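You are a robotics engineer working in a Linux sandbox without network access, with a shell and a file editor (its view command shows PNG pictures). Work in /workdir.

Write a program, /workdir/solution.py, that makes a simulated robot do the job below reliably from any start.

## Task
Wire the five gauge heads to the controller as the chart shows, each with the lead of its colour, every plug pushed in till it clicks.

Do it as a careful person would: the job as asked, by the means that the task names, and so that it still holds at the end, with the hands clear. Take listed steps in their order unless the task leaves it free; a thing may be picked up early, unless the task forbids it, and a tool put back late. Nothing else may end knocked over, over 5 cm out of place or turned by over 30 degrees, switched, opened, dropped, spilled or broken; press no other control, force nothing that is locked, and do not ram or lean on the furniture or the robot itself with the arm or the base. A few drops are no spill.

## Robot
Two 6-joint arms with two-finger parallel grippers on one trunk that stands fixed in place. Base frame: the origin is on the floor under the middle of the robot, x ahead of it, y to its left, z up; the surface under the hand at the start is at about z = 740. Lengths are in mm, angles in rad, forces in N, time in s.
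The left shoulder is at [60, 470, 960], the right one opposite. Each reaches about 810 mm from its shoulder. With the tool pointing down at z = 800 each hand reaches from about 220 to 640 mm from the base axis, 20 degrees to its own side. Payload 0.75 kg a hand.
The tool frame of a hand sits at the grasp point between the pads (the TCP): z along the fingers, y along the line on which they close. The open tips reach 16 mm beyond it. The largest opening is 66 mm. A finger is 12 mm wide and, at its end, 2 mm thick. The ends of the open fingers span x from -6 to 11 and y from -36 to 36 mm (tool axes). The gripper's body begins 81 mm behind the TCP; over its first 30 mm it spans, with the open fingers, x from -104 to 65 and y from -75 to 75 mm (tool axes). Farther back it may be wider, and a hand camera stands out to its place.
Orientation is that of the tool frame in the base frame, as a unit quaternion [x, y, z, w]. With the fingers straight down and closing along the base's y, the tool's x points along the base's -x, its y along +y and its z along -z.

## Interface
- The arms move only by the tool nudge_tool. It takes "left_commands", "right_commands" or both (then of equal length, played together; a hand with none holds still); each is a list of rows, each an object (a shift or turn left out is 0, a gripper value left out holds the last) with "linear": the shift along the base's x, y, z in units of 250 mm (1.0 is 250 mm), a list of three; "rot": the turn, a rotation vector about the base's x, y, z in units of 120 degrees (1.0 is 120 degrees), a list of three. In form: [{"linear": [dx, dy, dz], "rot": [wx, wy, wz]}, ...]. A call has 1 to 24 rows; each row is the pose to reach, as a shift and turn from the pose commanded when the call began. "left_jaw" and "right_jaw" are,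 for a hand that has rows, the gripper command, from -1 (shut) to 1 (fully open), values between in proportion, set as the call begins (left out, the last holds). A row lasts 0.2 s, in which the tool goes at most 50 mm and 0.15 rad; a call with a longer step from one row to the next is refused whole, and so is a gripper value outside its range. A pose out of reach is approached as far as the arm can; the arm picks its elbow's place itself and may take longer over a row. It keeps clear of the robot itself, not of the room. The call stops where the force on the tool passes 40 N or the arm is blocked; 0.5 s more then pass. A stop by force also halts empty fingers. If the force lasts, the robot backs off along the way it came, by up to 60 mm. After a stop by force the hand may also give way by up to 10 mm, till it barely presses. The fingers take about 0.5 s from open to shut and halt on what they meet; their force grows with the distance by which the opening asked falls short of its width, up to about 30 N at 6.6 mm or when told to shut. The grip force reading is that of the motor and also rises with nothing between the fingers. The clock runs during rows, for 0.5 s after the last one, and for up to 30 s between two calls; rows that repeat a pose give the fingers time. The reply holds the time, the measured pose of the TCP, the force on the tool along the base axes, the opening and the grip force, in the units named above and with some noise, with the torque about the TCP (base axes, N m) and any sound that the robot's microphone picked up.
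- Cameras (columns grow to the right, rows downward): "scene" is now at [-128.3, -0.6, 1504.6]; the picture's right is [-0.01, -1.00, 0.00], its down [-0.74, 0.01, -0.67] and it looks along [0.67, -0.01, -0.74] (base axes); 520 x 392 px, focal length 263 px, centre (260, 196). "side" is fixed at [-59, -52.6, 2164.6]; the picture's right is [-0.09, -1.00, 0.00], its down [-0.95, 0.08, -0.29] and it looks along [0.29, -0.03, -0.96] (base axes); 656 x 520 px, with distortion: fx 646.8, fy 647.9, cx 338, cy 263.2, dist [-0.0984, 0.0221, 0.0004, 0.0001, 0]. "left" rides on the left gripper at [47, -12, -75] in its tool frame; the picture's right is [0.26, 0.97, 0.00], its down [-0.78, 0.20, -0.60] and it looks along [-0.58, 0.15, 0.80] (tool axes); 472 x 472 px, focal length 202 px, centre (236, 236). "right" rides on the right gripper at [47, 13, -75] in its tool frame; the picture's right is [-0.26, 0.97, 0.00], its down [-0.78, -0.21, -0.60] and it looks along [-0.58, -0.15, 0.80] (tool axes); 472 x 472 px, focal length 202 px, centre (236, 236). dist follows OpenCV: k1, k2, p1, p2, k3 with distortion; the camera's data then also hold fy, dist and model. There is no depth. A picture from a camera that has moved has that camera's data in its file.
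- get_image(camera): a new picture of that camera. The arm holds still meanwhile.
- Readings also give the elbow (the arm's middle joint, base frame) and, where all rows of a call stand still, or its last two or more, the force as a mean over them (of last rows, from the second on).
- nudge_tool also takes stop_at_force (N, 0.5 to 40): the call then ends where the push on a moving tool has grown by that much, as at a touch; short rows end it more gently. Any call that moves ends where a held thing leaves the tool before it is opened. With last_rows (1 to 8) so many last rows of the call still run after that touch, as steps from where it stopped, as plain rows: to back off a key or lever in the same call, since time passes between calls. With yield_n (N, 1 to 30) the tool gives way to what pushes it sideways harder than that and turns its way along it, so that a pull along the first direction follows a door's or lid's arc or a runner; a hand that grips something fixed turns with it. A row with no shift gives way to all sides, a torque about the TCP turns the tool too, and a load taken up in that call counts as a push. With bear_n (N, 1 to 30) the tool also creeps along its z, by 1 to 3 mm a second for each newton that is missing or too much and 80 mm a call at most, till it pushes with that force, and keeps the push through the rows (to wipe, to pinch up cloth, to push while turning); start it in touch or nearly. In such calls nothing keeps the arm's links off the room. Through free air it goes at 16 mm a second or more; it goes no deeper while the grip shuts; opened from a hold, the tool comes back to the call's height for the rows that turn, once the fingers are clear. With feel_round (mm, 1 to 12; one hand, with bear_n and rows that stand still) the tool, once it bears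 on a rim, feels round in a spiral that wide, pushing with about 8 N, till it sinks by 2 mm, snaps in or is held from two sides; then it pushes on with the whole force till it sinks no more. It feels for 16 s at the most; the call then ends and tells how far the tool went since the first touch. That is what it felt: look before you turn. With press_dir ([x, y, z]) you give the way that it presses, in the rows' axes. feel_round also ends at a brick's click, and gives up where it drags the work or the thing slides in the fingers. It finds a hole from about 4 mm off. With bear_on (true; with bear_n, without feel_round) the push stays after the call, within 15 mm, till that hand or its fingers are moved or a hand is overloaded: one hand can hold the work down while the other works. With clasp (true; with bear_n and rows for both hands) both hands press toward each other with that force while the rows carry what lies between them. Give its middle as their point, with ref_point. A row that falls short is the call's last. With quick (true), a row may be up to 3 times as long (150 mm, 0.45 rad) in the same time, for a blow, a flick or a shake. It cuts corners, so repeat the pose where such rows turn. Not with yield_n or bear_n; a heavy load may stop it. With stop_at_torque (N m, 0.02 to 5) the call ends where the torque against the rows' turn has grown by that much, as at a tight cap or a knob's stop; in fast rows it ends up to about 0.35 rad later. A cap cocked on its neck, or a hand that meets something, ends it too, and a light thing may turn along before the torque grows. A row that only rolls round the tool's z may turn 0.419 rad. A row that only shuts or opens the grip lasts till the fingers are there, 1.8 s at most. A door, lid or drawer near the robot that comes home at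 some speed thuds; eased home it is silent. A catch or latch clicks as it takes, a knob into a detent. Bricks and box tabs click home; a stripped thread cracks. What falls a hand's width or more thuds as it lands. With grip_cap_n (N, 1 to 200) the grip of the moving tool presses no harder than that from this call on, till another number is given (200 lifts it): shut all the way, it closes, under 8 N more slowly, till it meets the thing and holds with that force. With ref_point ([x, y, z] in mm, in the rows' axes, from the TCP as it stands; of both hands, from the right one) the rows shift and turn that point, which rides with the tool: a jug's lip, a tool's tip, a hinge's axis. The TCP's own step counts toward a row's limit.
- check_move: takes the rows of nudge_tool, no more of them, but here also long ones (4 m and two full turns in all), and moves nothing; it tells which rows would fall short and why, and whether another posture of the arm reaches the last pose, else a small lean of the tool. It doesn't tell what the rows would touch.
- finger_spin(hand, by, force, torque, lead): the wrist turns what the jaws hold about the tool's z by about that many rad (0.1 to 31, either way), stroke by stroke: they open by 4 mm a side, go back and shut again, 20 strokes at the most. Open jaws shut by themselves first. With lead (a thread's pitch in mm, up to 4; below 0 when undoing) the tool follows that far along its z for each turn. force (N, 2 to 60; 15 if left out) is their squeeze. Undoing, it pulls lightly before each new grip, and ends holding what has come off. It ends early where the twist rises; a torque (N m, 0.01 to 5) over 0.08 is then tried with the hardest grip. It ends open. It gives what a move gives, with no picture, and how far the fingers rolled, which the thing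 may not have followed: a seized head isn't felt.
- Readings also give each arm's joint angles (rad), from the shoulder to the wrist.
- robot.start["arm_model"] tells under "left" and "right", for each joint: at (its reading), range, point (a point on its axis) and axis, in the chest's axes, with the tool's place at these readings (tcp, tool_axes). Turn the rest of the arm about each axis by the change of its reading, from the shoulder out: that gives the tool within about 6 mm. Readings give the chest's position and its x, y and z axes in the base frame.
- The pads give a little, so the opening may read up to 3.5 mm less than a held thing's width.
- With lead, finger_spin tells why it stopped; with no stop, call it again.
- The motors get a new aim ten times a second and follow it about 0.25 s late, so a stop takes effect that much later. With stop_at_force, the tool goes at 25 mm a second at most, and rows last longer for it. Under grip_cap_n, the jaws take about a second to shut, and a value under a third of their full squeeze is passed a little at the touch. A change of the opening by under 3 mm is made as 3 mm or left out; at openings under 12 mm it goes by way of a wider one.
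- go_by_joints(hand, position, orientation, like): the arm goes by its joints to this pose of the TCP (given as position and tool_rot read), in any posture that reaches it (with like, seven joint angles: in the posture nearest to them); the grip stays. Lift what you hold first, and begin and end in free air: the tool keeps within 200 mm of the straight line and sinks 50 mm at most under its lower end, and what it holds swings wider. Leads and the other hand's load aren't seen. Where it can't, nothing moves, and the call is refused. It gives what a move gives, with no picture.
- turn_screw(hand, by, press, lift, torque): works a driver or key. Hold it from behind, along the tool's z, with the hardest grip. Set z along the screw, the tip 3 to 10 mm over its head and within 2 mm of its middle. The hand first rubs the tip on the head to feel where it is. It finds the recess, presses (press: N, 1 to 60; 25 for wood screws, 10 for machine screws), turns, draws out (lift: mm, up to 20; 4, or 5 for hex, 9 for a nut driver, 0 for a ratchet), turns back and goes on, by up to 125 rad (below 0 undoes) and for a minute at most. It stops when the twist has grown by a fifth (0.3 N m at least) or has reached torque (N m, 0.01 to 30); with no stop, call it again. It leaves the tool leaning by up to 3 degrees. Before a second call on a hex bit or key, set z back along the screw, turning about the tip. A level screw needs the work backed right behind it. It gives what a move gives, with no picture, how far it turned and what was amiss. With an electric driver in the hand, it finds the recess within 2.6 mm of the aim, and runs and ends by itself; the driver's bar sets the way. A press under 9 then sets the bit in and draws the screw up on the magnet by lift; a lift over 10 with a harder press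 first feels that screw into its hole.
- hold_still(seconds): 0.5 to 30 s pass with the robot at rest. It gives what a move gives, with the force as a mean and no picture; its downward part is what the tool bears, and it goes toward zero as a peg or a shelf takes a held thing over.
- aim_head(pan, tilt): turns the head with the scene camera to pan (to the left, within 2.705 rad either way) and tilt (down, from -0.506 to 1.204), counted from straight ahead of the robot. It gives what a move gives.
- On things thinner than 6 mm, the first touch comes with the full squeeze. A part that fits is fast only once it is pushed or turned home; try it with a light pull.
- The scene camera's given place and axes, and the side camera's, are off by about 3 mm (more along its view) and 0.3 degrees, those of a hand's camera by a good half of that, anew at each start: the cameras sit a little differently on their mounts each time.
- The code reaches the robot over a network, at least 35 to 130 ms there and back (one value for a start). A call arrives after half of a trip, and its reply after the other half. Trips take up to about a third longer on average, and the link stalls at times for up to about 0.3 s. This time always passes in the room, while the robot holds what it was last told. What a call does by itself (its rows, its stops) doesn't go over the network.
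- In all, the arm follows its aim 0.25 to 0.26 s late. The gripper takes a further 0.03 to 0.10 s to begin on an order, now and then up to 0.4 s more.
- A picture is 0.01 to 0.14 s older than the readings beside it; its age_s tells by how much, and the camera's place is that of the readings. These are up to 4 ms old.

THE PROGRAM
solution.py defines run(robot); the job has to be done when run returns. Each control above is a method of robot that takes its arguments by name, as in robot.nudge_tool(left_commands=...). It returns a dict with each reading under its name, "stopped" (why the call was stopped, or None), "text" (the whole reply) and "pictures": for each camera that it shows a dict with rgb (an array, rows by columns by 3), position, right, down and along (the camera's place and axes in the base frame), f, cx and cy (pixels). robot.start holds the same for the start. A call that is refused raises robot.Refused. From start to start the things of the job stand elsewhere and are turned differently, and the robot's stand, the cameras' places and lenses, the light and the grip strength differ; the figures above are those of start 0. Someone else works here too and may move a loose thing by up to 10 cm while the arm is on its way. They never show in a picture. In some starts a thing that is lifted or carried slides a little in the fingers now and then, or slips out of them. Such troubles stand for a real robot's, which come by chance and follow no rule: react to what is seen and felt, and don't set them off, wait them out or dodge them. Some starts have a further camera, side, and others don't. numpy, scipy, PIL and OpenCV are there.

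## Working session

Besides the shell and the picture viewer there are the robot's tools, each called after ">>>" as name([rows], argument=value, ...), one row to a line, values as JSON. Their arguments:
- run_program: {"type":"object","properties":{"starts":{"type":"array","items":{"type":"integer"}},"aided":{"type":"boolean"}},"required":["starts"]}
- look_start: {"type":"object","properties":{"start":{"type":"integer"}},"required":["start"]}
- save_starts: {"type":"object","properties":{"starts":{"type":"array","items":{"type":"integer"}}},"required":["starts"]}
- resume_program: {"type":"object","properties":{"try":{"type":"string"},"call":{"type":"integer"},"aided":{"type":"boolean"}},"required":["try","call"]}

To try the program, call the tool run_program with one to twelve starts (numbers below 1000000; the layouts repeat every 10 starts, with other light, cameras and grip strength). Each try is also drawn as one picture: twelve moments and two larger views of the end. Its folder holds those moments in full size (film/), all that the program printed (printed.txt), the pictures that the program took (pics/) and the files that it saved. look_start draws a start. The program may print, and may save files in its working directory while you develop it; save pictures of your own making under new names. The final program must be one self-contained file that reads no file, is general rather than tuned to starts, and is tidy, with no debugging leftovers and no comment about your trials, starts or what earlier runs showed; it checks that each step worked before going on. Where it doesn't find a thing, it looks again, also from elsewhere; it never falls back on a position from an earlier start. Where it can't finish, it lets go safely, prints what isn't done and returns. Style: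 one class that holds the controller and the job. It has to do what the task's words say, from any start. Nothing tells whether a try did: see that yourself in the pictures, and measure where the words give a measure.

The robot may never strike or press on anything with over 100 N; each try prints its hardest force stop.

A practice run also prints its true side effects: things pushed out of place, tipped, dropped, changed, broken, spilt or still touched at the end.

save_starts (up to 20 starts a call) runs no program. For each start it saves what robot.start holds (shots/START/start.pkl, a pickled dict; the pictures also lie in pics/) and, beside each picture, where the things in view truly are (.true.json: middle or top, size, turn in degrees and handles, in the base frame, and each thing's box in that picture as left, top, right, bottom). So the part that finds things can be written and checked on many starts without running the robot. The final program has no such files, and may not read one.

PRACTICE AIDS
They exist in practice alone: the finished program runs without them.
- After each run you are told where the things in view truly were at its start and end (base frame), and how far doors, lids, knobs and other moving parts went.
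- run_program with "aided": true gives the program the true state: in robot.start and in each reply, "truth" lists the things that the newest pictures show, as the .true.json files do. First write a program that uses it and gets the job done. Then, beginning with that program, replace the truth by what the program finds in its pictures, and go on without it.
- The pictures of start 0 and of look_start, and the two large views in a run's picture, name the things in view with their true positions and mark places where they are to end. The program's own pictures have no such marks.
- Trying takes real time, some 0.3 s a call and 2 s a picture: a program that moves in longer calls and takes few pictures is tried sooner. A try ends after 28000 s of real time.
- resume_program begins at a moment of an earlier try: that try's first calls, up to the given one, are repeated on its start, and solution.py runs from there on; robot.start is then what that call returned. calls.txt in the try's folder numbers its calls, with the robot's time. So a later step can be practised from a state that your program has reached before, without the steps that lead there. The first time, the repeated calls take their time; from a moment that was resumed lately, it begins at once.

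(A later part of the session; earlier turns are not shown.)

```bash
cd /workdir; for r in 015_start117 016_start118; do grep -v -e survey -e "\] rig [lr]" -e option runs/$r/log.txt | sed -E 's/ t[0-9]+ r[0-9]+\]/]/; s/array//g' | cut -c1-170; echo; done; awk 'length>120{print FILENAME":"FNR": "$0}' src/*.py
```

```text
[17]   place [280. 380. 747.] [90.  0.  0.] cost 4.4 0.1s
[17] PLAN yellow CH1 (454,-221,-71 r0) right direct tilt 35 lean 21 along 4 high 0 flip 0 cost 7.1
[21] close False q0.32 [ 449.6 -223.6  763. ] [21.6 -1.4 57.6] truth [(([ 444.1, -215.6,  788. ]), -70.0, 90, [779.0, 797.0])]
[24] close True q1.00 [ 443.1 -211.5  787.6] [-71.   -5.2   8.8] truth [(([ 444.2, -216.5,  790. ]), -71.0, 95, [779.0, 800.0])]
[25] PLAN yellow CH1 (443,-212,-71 r9) right direct tilt 35 lean 7 along 4 high 0 flip 0 cost 1.2
[29] close True q0.99 [ 442.9 -211.8  787.7] [-70.7  -4.8   9.7] truth [(([ 444.2, -216.5,  790. ]), -71.0, 95, [779.0, 800.0])]
[32] grip right 0 -> 14.7 at [ 439.7 -207.8  797. ] F [0.5, 2.9, 4.7]
[35] held q0.97 tip [ 3.8 -0.  -4.8] tilt 29.7 yaxis [-0.01  1.    0.  ] w 14.7
[39] held q0.91 tip [ 3.7  0.  -4.6] tilt 29.5 yaxis [-0.02  1.   -0.  ] w 14.7
[42] held q1.00 tip [ 4.  -0.1 -5. ] tilt 29.4 yaxis [-0.01  1.   -0.01] w 14.7
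[62] CLICKED [0.  0.5] -7.7 -5.7 | -1.8(-0.6,-0.1) -0.2(0.3,0.5) -0.1(0.5,0.6) 1.3(0.3,0.5) 1.6 4.0 5.3 5.6 6.0 6.4 6.7 10.8! 11.0 10.9
[63] grip right 27 -> 26.8 at [492.7 -20.  804.5] F [-9.7, -13.6, -0.3]
[68] PLAN yellow C (263,334,118 r0) left direct tilt 21 lean 0 along 4 high 0 flip 0 cost 1.7
[72] close True q0.99 [265.3 332.7 747.8] [119.8   2.3 -89. ] truth [(([271.7, 329.5, 748. ]), 105.0, 90, [740.0, 756.0])]
[73]   place [400. 440. 747.] [90.  0.  0.] cost 2.1 0.1s
[73] PLAN yellow C (265,333,120 r-89) left move tilt 10 lean 0 along 4 high 0 flip 0 cost 9.0
[77] close True q0.96 [265.3 332.6 747.8] [120.    2.7 -88.6] truth [(([271.7, 329.5, 748. ]), 105.0, 90, [740.0, 756.0])]
[80] grip left 0 -> 12.8 at [264.4 333.4 759.3] F [3.6, -1.0, 9.6]
[81]   place [400. 440. 747.] [90.  0.  0.] cost 2.1 0.1s
[85] grip left 30 -> 29.7 at [411.7 440.8 775.4] F [-8.3, 1.7, 5.5]
[85] LAID yellow [400. 440. 747.] [90.  0.  0.]
[90] PLAN yellow C (393,442,90 r0) left direct tilt 35 lean 0 along 4 high 0 flip 0 cost 0.0
[94] close True q0.98 [394.1 441.7 744.5] [89.9 -0.5 -1.4] truth [(([403. , 436.4, 747. ]), 89.0, 90, [740.0, 754.0])]
[97] grip left 0 -> 15.0 at [395.3 435.5 759.2] F [-8.1, 5.2, 5.4]
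[100] held q0.93 tip [2.8 0.2 1.4] tilt 34.8 yaxis [0.01 1.   0.02] w 15.0
[104] held q0.95 tip [3.8 0.4 0.8] tilt 35.5 yaxis [0.01 1.   0.02] w 15.0
[107] held q0.99 tip [3.7 0.3 0.8] tilt 35.1 yaxis [0.01 1.   0.03] w 15.0
[126] CLICKED [0.  0.5] -8.2 -6.0 | -2.1(0.4,0.4) -0.7(-0.1,0.4) 0.2(0.4,0.2) 0.5(0.4,0.1) 1.2(0.3,0.4) 4.5 5.4 5.7 6.1 8.9 11.0! 10.9 10.7
[127] grip left 27 -> 26.8 at [489.8  65.7 807.6] F [1.5, -2.6, 0.8]
[128] SEATED 4 CH5 D CH1 C
[131] END {'CH5': 'green', 'D': 'green', 'CH1': 'yellow', 'C': 'yellow'}

[17] PLAN green D (348,-460,-86 r0) right direct tilt 28 lean 0 along 4 high 0 flip 0 cost 1.1
[21] close True q0.98 [ 349.7 -457.2  749.1] [-85.    3.1 -90.6] truth [(([ 346.6, -460.8,  748. ]), -57.0, 90, [740.0, 756.0])]
[22]   place [ 400. -600.  747.] [-90.   0.   0.] cost 1.4 0.1s
[22] PLAN green D (350,-457,-85 r89) right move tilt 10 lean 0 along 4 high 0 flip 0 cost 9.8
[26] close True q0.98 [ 349.3 -458.3  748.3] [-84.9   0.2  89.7] truth [(([ 346.6, -460.8,  748. ]), -57.0, 90, [740.0, 756.0])]
[32] grip right 0 -> 12.9 at [ 348.3 -459.8  758.3] F [2.0, 1.0, 6.5]
[33]   place [ 400. -600.  747.] [-90.   0.   0.] cost 1.4 0.1s
[37] grip right 30 -> 30.0 at [ 409.9 -602.4  776.2] F [-1.9, -0.6, 0.5]
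[37] LAID green [ 400. -600.  747.] [-90.   0.   0.]
[42] PLAN green D (401,-605,-90 r0) right direct tilt 28 lean 0 along 4 high 0 flip 0 cost 1.1
[46] close True q0.98 [ 401.3 -602.8  747.1] [-90.   -0.3   0.2] truth [(([ 400. , -604.4,  747. ]), 270.0, 90, [740.0, 754.0])]
[49] grip right 0 -> 14.9 at [ 402.4 -599.   760.1] F [-10.3, 1.1, 4.8]
[52] held q0.84 tip [ 1.9  0.3 -0. ] tilt 26.1 yaxis [ 0.04  1.   -0.01] w 14.9
[56] held q0.94 tip [ 3.4  0.1 -1.1] tilt 26.5 yaxis [ 0.02  1.   -0.03] w 14.9
[59] rig NOT seen right
[59] held q0.91 tip [ 3.5  0.  -1.2] tilt 26.9 yaxis [ 0.01  1.   -0.02] w 14.9
[77] CLICKED [0.  0.5] -7.5 -6.8 | -3.0(0.3,0.3) 0.2(0.5,-0.4) 0.8(0.2,-0.6) 2.0 2.4 5.0 5.7 7.0 7.1 9.7! 11.3 11.4
[78] grip right 27 -> 26.7 at [ 497.5 -226.5  807.1] F [-0.8, 0.9, 1.4]
[79] SEATED 4 CH1 C CH5 D
[82] END {'CH1': 'yellow', 'C': 'yellow', 'CH5': 'green', 'D': 'green'}

src/20_see.py:53:                 seen, wanted = (free * (values - (values * free).sum(1, keepdims=True) / (free.sum(1, keepdims=True) + 1e-6))
src/20_see.py:55:                 scores.append((seen * wanted).sum(1) / (np.linalg.norm(seen, axis=1) + 1e-6) / np.linalg.norm(shade - shade.mean()))
src/20_see.py:236:             ground = cv2.morphologyEx(cv2.morphologyEx(strength, cv2.MORPH_CLOSE, np.ones((11, 11))), cv2.MORPH_OPEN, np.ones((45, 45)))
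src/22_chart.py:46:                     evidence[column, index] = [cv2.matchTemplate(cell, glyph, cv2.TM_CCOEFF_NORMED).max() for glyph in glyphs]
src/22_chart.py:66:                     return {COLOURS[colour]: (list(GAUGES)[gauge], list(CHANNELS)[channel]) for colour, gauge, channel in picks.T}
src/25_table.py:8:         for corners in boxes + [grid([LEDGE[0] - 80, LEDGE[0]], [y, y + 200], [TABLE, LEDGE[1]]) for y in range(-700, 700, 200)]:
src/25_table.py:48:             fit = self.fit_plug(view, like, pose, [4, 4, .3, .15, .05, .15], free, reaches=(3, 2)) if score > 0.45 else None
src/25_table.py:89:             return sorted([plug for plug in self.loose if plug.colour == colour and plug.fresh], key=lambda plug: -plug.score)
src/25_table.py:157:         fit = max((fit for fit in fits if fit is not None and fit.merit > least), key=lambda fit: fit.merit, default=None)
src/30_plan.py:100:         """The grasps of a loose plug that keep the hand clear: their cost, whether they hold it fit for a socket, and which."""
src/30_plan.py:103:         crowding = {along: self.covered(others, plug.pose, beside + [along, 0, 0]) for along in (4, -3, -9, 10, -22, -36)}
src/30_plan.py:114:                 grasps.append((cost, tilt > 20 and skew < 27 and abs(along) < 5 and not flip, (tilt, lean, along, high, flip)))
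src/30_plan.py:121:         for cost, kind in sorted((cost + rate * abs(kind[0] - tilt), kind) for cost, fit, kind in grasps if fit or not direct):
src/30_plan.py:164:         """The best place, and its cost, for a plug that a hand holds at these joint angles; (inf, None) if there is none."""
src/30_plan.py:179:                     options.append((cost + self.outlook(plug, place, anchor) + 25 * self.covered(others, place, footprint), place))
src/30_plan.py:184:                 if all(posture is not None for posture in postures) and abs(self.spin(hand, postures[1] - joints)) < 170:
src/40_job.py:98:         if not (self.travel(hand, moved(pose, [0, 0, 65]), pace=25) and self.go(hand, moved(pose, [0, 0, 12]), pace=20)):
src/40_job.py:110:         rolls = np.copysign(1, plug.roll - grasp.lean) * np.array([55, -55, 45, -45]) if self.holds_on_edge(hand) else ()
src/40_job.py:160:             target = self.joints_at(hand, held, socket, min(depth, 9.5) + (4 if depth < -3 else 2.5), offset * (depth < 1))
src/40_job.py:216:             if not self.travel(hand, tool_frame(seat[:3, 3] + [back, SIDE[hand] * aside, 75], -15 * SIDE[hand], 12), 66):
src/40_job.py:277:             for x, y, z, yaw, tilt in [(-110, far / 2 + 15, 880, 0, 20), (-90, far, 860, 0, 22), (-60, far - 40, 830, -30, 35),
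src/40_job.py:278:                                        (-60, 60, 830, 30, 35), (-50, 20, 825, 0, 40), (-80, max(far - 80, 90), 850, 60, 15)]:
src/40_job.py:279:                 if (self.sightings or z > 840) and self.travel(hand, self.lookout(hand, (self.rig[0, 3] + x, y, z, yaw, tilt))):
```

```bash
cd /workdir && wc -l src/*.py && cat build.py && cat src/00_head.py src/10_arm.py
```

```text
  164 src/00_head.py
  211 src/10_arm.py
  325 src/20_see.py
   67 src/22_chart.py
  163 src/25_table.py
  208 src/30_plan.py
  391 src/40_job.py
 1529 total
import sys,glob,base64,cv2,textwrap
ink=cv2.imread('ink.png',0); b=base64.b64encode(cv2.imencode('.png',(ink>0).astype('uint8')*255,[cv2.IMWRITE_PNG_BILEVEL,1,cv2.IMWRITE_PNG_COMPRESSION,9])[1]).decode()
txt=''.join(open(f).read() for f in sorted(glob.glob('src/*.py')))
txt=txt.replace('@INK@','(\n'+'\n'.join("    '"+l+"'" for l in textwrap.wrap(b,108))+')')
open('core.py','w').write(txt)
extra=''.join('\n\n'+open(f).read() for f in sys.argv[1:])
open('solution.py','w').write(txt+extra)
"""Wire five gauge heads to their controller with two arms and their cameras.

Poses are 4 x 4 matrices in the base frame; lengths are in mm, angles in rad unless
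a name says degrees. The rig's frame has its origin in the middle of socket CH3,
x into the sockets and y to the left. A plug's frame has its origin in the middle of
its body, x towards its nose and z across its thin side.
"""
import base64
from types import SimpleNamespace

import cv2
import numpy as np
from scipy.ndimage import gaussian_filter1d
from scipy.spatial.transform import Rotation

HANDS = ('left', 'right')
SIDE = {'left': 1, 'right': -1}
JOINTS = [0, 1, 3, 4, 5, 6]

# The bench, the rig and the leads as built.
GAUGES = {'A': 310, 'B': 240, 'C': 170, 'D': -170, 'E': -240}
CHANNELS = {'CH1': 84, 'CH2': 42, 'CH3': 0, 'CH4': -42, 'CH5': -84}
SOCKETS = {**GAUGES, **CHANNELS}
TABLE = 740.
SOCKET_HEIGHT = 55.
BODY = np.array([15., 8., 7.])
ROUNDING = 2.1
NOSE = 11.
TIP = BODY[0] + NOSE
COLOURS = ('red', 'blue', 'yellow', 'green', 'white')
# How far a lead reaches: from plug to plug, and from a socket that holds one plug to the other.
LENGTH, SPAN = 555., 490.
# How far to either side of the rig's middle, and of the robot's, a plug may be laid down.
ASIDE = 620.
# What a hand must not touch: boxes in the rig's frame (from, to), and the robot's own front edge (x, z).
RIG_BOXES = [((0, -114, -55), (90, 114, 40)), ((24, -275, -55), (80, 345, -28)), ((65, -335, -55), (200, 405, 45)),
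             ((160, -500, -55), (400, 600, 280))] + [((0, y - 23, -25), (70, y + 23, 31)) for y in GAUGES.values()]
LEDGE = (177., 834.)
# The chart's form: the height of its middle row, its lean in degrees, and its rows' places up the sheet.
CHART_HEIGHT, CHART_LEAN, CHART_ROWS = 878., 33., (68, 34, 0, -34, -68)

# The lettering of the rig's front, three pixels to the millimetre, as a PNG.
FRONT_SCALE, FRONT_LEFT, FRONT_TOP = 3., 345., 44.
FRONT_INK = @INK@
# Parts of the front that are matched one by one: y, z, half width, half height.
PATCHES = np.array(
    [p for y in GAUGES.values() for p in
     [(y, 0, 10, 7), (y, 17, 11, 9), (y + 9, -16.5, 9, 5.5), (y - 9, -16.5, 9, 5.5)]]
    + [p for y in CHANNELS.values() for p in [(y, 0, 10, 8), (y + 6, 24, 12, 8), (y - 12, 24, 7, 8)]]
    + [(y, -39.5, 11, 6) for y in range(90, -91, -20)])

# Sections of a finger along the tool's z: z, x from and to, y from and to beyond its pad.
FINGER = [(16.5, -4, 5.5, 0, 2), (0, -9, 9.5, 0, 9), (-38, -23, 21, 2, 22), (-50, -30, 30, 3, 25),
          (-57, -29, 29, 3, 26), (-60, -23, 22, 4, 26), (-75, -23, 22, 4, 26)]
# The rest of the hand as boxes in the tool's frame: the rail, two cameras and the wrist.
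HAND_BOXES = [((-25, -76, -96), (20, 76, -73)), ((40, -30, -90), (65, 30, -68)), ((-110, -28, -140), (-50, 28, -97)),
              ((-35, -35, -200), (35, 35, -96))]
# The joints' stiffness in N mm to the rad, and where to aim beside a socket's middle (y, z), try after try.
STIFFNESS = 1000. * np.array([220, 220, 340, 600, 600, 600])
OFFSETS = [(0, .5), (0, .5), (0, 1.8), (1.3, .5), (-1.3, .5), (0, -1)]
# The left hand's places for looking over the table (x, y, z, yaw, tilt); the first is also where it waits.
LOOKOUTS = [(375, 410, 975, -15, -14), (378, 115, 985, -15, -14), (460, 115, 935, -15, 4), (460, 400, 935, -15, 4),
            (400, 600, 975, -15, -14)]
SPARE_LOOKOUTS = [(x, y, 865, yaw, tilt) for x, yaw, tilt in ((290, 20, -5), (370, -40, 0), (420, 10, 15))
                  for y in (650, 500, 350, 200, 50)]
# The map of the table: mm to a cell, and the cells' places.
CELL = 2.
MAP_X, MAP_Y = np.arange(170, 560, CELL), np.arange(-800, 800, CELL)
SURE = 1.  # the score from which a shape on the table is taken for a plug without a second look


def frame(position=(0, 0, 0), rotation=np.eye(3)):
    pose = np.eye(4)
    pose[:3, :3], pose[:3, 3] = rotation, position
    return pose


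def turn(axes, *degrees):
    return Rotation.from_euler(axes, degrees if len(axes) > 1 else degrees[0], degrees=True).as_matrix()


def apply(pose, points):
    return np.asarray(points, float) @ pose[:3, :3].T + pose[:3, 3]


def inverse(pose):
    return frame(-pose[:3, 3] @ pose[:3, :3], pose[:3, :3].T)


def moved(pose, step):
    """The pose shifted by step[:3] and turned about its own origin by step[3:]."""
    step = np.asarray(step, float)
    rotation = cv2.Rodrigues(step[3:])[0] if len(step) > 3 else np.eye(3)
    return frame(pose[:3, 3] + step[:3], rotation @ pose[:3, :3])


def gap(start, end):
    """The step that moves one pose onto another."""
    rotation = Rotation.from_matrix(end[:3, :3] @ start[:3, :3].T)
    return np.r_[end[:3, 3] - start[:3, 3], rotation.as_rotvec()]


def heading(pose):
    return np.degrees(np.arctan2(pose[1, 0], pose[0, 0]))


def distance(pose, other):
    """How far apart two poses are, seen from above."""
    return np.hypot(*(pose[:2, 3] - other[:2, 3]))


def bearing(origin, pose):
    """The direction in degrees in which a pose lies from another, seen from above."""
    return np.degrees(np.arctan2(*(pose[1::-1, 3] - origin[1::-1, 3])))


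def lying(x, y, yaw):
    """The pose of a plug that lies flat on the table."""
    cos, sin = np.cos(np.radians(yaw)), np.sin(np.radians(yaw))
    return frame([x, y, TABLE + BODY[2]], [[cos, -sin, 0], [sin, cos, 0], [0, 0, 1]])


def trailed(plug, end, length):
    """Where a loose plug comes to lie when the other end of its lead, which reaches so far, is taken to a pose."""
    share = length / max(distance(plug, end), 1)
    return plug if share > 1 else lying(*(end + share * (plug - end))[:2, 3], bearing(end, plug))


def slack(apart):
    """The cost of pushing a stiff lead together till a loose plug is so far from a socket: it shoves and rolls."""
    return max(0, SPAN - apart) / 80 + max(0, SPAN - 70 - apart) / 18


def grid(*axes):
    return np.stack(np.meshgrid(*axes, indexing='ij'), -1).reshape(-1, len(axes))


def tool_frame(position, yaw=0., tilt=0., lean=0.):
    """Fingers down, their ends swung by tilt towards yaw and by lean to its left."""
    return frame(position, turn('ZXY', yaw, lean, -tilt) @ np.diag([-1., 1., -1.]))


def project(view, points, pose=None):
    pose = view.pose if pose is None else pose
    local = (np.asarray(points, float) - pose[:3, 3]) @ pose[:3, :3]
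    return local[..., :2] / np.maximum(local[..., 2:], 1e-3) * view.f + view.centre


def pixel_rates(view, points, pose, pivot):
    """How the points' pixels change as they are moved about the pivot: n x 2 x 6."""
    local = (points - pose[:3, 3]) @ pose[:3, :3]
    depth = local[:, 2, None, None]
    rates = view.f / depth * (pose[:3, :2].T - local[:, :2, None] / depth * pose[:3, 2])
    return np.concatenate([rates, np.cross((points - pivot)[:, None], rates)], 2)


def sample(image, pixels):
    return cv2.remap(image, pixels.astype(np.float32), None, cv2.INTER_LINEAR)


def peak(before, at, after):
    return np.clip(0.5 * (before - after) / (before - 2 * at + after - 1e-9), -1, 1)


class Wiring:
    """The controller of both arms and the wiring job."""

    def __init__(self, robot):
        self.robot = robot
        self.reply = robot.start
        self.clicks = 0
        self.arms = {hand: self.arm_model(hand) for hand in HANDS}
        self.ink = cv2.imdecode(np.frombuffer(base64.b64decode(FRONT_INK), np.uint8), cv2.IMREAD_GRAYSCALE)
        self.front = self.front_picture(self.ink)
        self.plug_parts = self.plug_model()
        self.hull, self.hull_side = self.hand_model()
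        self.usual_grasp = self.grasp_of(35).pose
        self.cover = {colour: np.zeros((len(MAP_X), len(MAP_Y)), np.float32) for colour in COLOURS}
        self.loose = []
        self.seated = {}
        self.failed = {colour: [] for colour in COLOURS}
        self.laid = {colour: [] for colour in COLOURS}
        self.sightings = []
        self.errors = np.zeros(40)
        self.errors_prior = np.zeros(40)
        self.spread = np.r_[10, 12, 3, .015, [.04] * 4, 2 * ([.04] * 6 + [1.5] * 3 + [.003] * 3 + [2.] * 3 + [0])]
        self.rig = None
        self.chart = None

    # ----------------------------------------------------------------- the arms

    def arm_model(self, hand):
        start = self.robot.start
        model = start['arm_model'][hand]
        chest = frame(start['chest position'], Rotation.from_matrix(np.array(start['chest axes']).T).as_matrix())
        axes = np.array(model['axis'])[JOINTS] @ chest[:3, :3].T
        tool = self.read_tool(hand)
        arm = SimpleNamespace(
            rest=np.array(model['at'])[JOINTS], limits=np.array(model['range'])[JOINTS],
            points=apply(chest, np.array(model['point'])[JOINTS]),
            axes=axes / np.linalg.norm(axes, axis=1)[:, None],
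            tool=chest @ frame(model['tcp'], Rotation.from_matrix(np.array(model['tool_axes']).T).as_matrix()),
            mount=inverse(tool) @ self.camera_pose(start['pictures'][hand]),
            errors=slice(8, 23) if hand == 'left' else slice(24, 39),
            lag=np.array([[-2, -40, -12, 0, -3, 0], [2, -5, 0, 0, -3, 0]]) / 1000,
            way=np.ones(6), command=tool, width=start[hand + '_grip_width'])
        arm.joints = arm.rest.copy()
        arm.aim = arm.rest.copy()
        return arm

    def read_tool(self, hand):
        return frame(self.reply[hand + '_position'], Rotation.from_quat(self.reply[hand + '_tool_rot']).as_matrix())

    def forward(self, hand, joints):
        """The tool's pose at these joint angles, and its rates of change with them."""
        arm = self.arms[hand]
        rotation, shift = np.eye(3), np.zeros(3)
        axes, points = np.empty((6, 3)), np.empty((6, 3))
        for k in range(6):
            axes[k], points[k] = rotation @ arm.axes[k], rotation @ arm.points[k] + shift
            rotation = rotation @ cv2.Rodrigues(arm.axes[k] * (joints[k] - arm.rest[k]))[0]
            shift = points[k] - rotation @ arm.points[k]
        pose = frame(shift, rotation) @ arm.tool
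        return pose, np.vstack([np.cross(axes, pose[:3, 3] - points).T, axes.T])

    def solve_joints(self, hand, pose, joints, model=None):
        """Joint angles near the given ones for a pose, and by how much they miss it."""
        model = model or self.forward
        limits = self.arms[hand].limits
        weight = np.array([1, 1, 1, 200, 200, 200.])
        for _ in range(30):
            reached, rates = model(hand, joints)[:2]
            miss = gap(reached, pose) * weight
            if np.abs(miss).max() < 0.01:
                break
            rates = rates * weight[:, None]
            step = np.linalg.solve(rates.T @ rates + 4 * np.eye(6), rates.T @ miss)
            joints = np.clip(joints + step * min(1, 0.4 / np.abs(step).max()), limits[:, 0], limits[:, 1])
        return joints, np.linalg.norm(miss)

    def true_forward(self, hand, joints):
        """As forward, with the errors that the cameras have found; also the joints' loads."""
        errors = self.errors[self.arms[hand].errors]
        pose, rates = self.forward(hand, joints)
        load = (rates[2] + np.cross(rates[3:].T, -110 * pose[:3, 2])[:, 2])[1:5] / 1000
        pose, rates = self.forward(hand, joints + errors[:6] + np.r_[0, self.errors[4:8] * load, 0])
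        return moved(pose, errors[12:15]), rates, load

    def tool(self, hand):
        return self.true_forward(hand, self.arms[hand].joints)[0]

    def mount(self, hand):
        arm = self.arms[hand]
        return moved(arm.mount, self.errors[arm.errors][6:12])

    def call(self, control, **arguments):
        """Run one of the robot's controls and take in its readings; tell whether it was accepted."""
        try:
            self.reply = getattr(self.robot, control)(**arguments)
        except self.robot.Refused:
            return False
        self.clicks += any(word in str(self.reply.get('heard')) for word in ('snap', 'click'))
        for hand, arm in self.arms.items():
            joints = np.array(self.reply[hand + '_joint angles'])[JOINTS]
            pose, rates = self.forward(hand, joints)
            weight = np.array([12, 12, 12, 1500, 1500, 1500.])
            rates = rates * weight[:, None]
            miss = gap(pose, self.read_tool(hand)) * weight
            arm.joints = joints + np.linalg.solve(rates.T @ rates + 1600. ** 2 * np.eye(6), rates.T @ miss)
            arm.width = self.reply[hand + '_grip_width']
        return True

    def wait(self, seconds=0.5):
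        self.call('hold_still', seconds=seconds)

    def send(self, hand, poses, opening=None, **options):
        """Command these poses of the read tool in turn; tell whether the arm went unstopped."""
        arm = self.arms[hand]
        if opening is not None:
            options[hand + '_jaw'] = float(np.clip(opening / 33 - 1, -1, 1))
        for first in range(0, len(poses), 24):
            part = poses[first:first + 24]
            steps = [gap(arm.command, pose) for pose in part]
            rows = [{'linear': (s[:3] / 250).tolist(), 'rot': (s[3:] / np.radians(120)).tolist()} for s in steps]
            if not self.call('nudge_tool', **{hand + '_commands': rows}, **options):
                return False
            if self.reply['stopped'] or 'out of reach' in self.reply['text']:
                arm.command, arm.aim = self.read_tool(hand), arm.joints
                self.recover(hand)
                return False
            arm.command = part[-1]
            for pose in part[2::3] + part[-1:]:
                arm.aim = self.solve_joints(hand, pose, arm.aim)[0]
        return True

    def aim_at(self, hand, aim):
        """Command these joint angles, near the present ones; tell whether the arm went unstopped."""
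        arm = self.arms[hand]
        aim = np.clip(aim, arm.limits[:, 0] + 0.005, arm.limits[:, 1] - 0.005)
        pose = self.forward(hand, aim)[0]
        if not self.call('go_by_joints', hand=hand, position=pose[:3, 3].tolist(), like=np.insert(aim, 2, 0).tolist(),
                         orientation=Rotation.from_matrix(pose[:3, :3]).as_quat().tolist()):
            return False
        arm.command, arm.aim = (self.read_tool(hand), arm.joints) if self.reply['stopped'] else (pose, aim)
        return not self.reply['stopped']

    def recover(self, hand):
        """Command the pose that the arm has, so that it presses on nothing and the command is known."""
        arm = self.arms[hand]
        self.aim_at(hand, arm.joints + arm.lag.mean(0))

    @staticmethod
    def line(start, end, pace=40., least=1):
        step = gap(start, end)
        count = int(np.ceil(max(np.linalg.norm(step[:3]) / pace, np.linalg.norm(step[3:]) / 0.13, least)))
        return [moved(start, step * k / count) for k in range(1, count + 1)]

    def swing(self, hand, start, end, hop, pace, model):
        """Poses along a straight way of the joints, lifted by hop in the middle."""
        def poses(count):
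            return [moved(model(hand, start + (end - start) * share)[0], [0, 0, hop * np.sin(np.pi * share)])
                    for share in np.linspace(0, 1, count + 1)]

        trial = poses(20)
        steps = np.array([gap(*pair) for pair in zip(trial, trial[1:])])
        rows = max(np.linalg.norm(steps[:, :3], axis=1).max() / pace, np.linalg.norm(steps[:, 3:], axis=1).max() / 0.13)
        return poses(int(20 * rows) + 1)[1:]

    def drive(self, hand, joints, opening=None, pace=40., least=1, hop=None):
        """Bring the joints to these readings, allowing for and learning their friction."""
        arm = self.arms[hand]
        before = arm.joints
        need = joints - before
        moving = np.abs(need) > 0.0004
        way = np.where(moving, np.sign(need), arm.way)
        side = (way > 0).astype(int), np.arange(6)
        aim = np.where(moving, joints + arm.lag[side], arm.aim)
        aim = np.clip(aim, arm.limits[:, 0] + 0.005, arm.limits[:, 1] - 0.005)
        if hop is None:
            path = self.line(arm.command, self.forward(hand, aim)[0], pace, least)
        else:
            path = self.swing(hand, arm.aim, aim, hop, pace, self.forward)
        if not self.send(hand, path, opening):
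            return False
        went = (arm.joints - before) * way
        surprise = arm.aim - arm.joints - arm.lag[side]
        gain = np.where(went > 0.001, [.5, .7, .5, .3, .3, .3], [.7, 1, .7, .3, .3, .3]) * moving
        change = np.clip(gain * surprise, -0.02, 0.02)
        arm.lag[side] += change
        arm.lag[1 - side[0], side[1]] += change * [.5, 0, .3, 1, 1, 1]
        arm.way = way
        return True

    def joints_for(self, hand, pose, joints=None):
        """The readings at which the tool truly has this pose, or None if there are none."""
        joints = self.arms[hand].joints if joints is None else joints
        start = self.true_forward(hand, joints)[0]
        for between in self.line(start, pose, 120.)[2:-1:3] + [pose]:
            joints, miss = self.solve_joints(hand, between, joints, self.true_forward)
        return joints if miss < 1 else None

    def go(self, hand, pose, opening=None, pace=40., within=None):
        """Move the tool straight to a true pose, and correct it till it is within so many mm."""
        for attempt in range(4):
            joints = self.joints_for(hand, pose)
            if joints is None or not self.drive(hand, joints, opening, pace, 1 + (attempt > 0)):
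                return False
            if within is None or np.linalg.norm(gap(self.tool(hand), pose)[:3]) < within:
                break
        return True

    def grip(self, hand, opening):
        self.send(hand, [self.arms[hand].command] * 2, opening)
        return self.arms[hand].width
```

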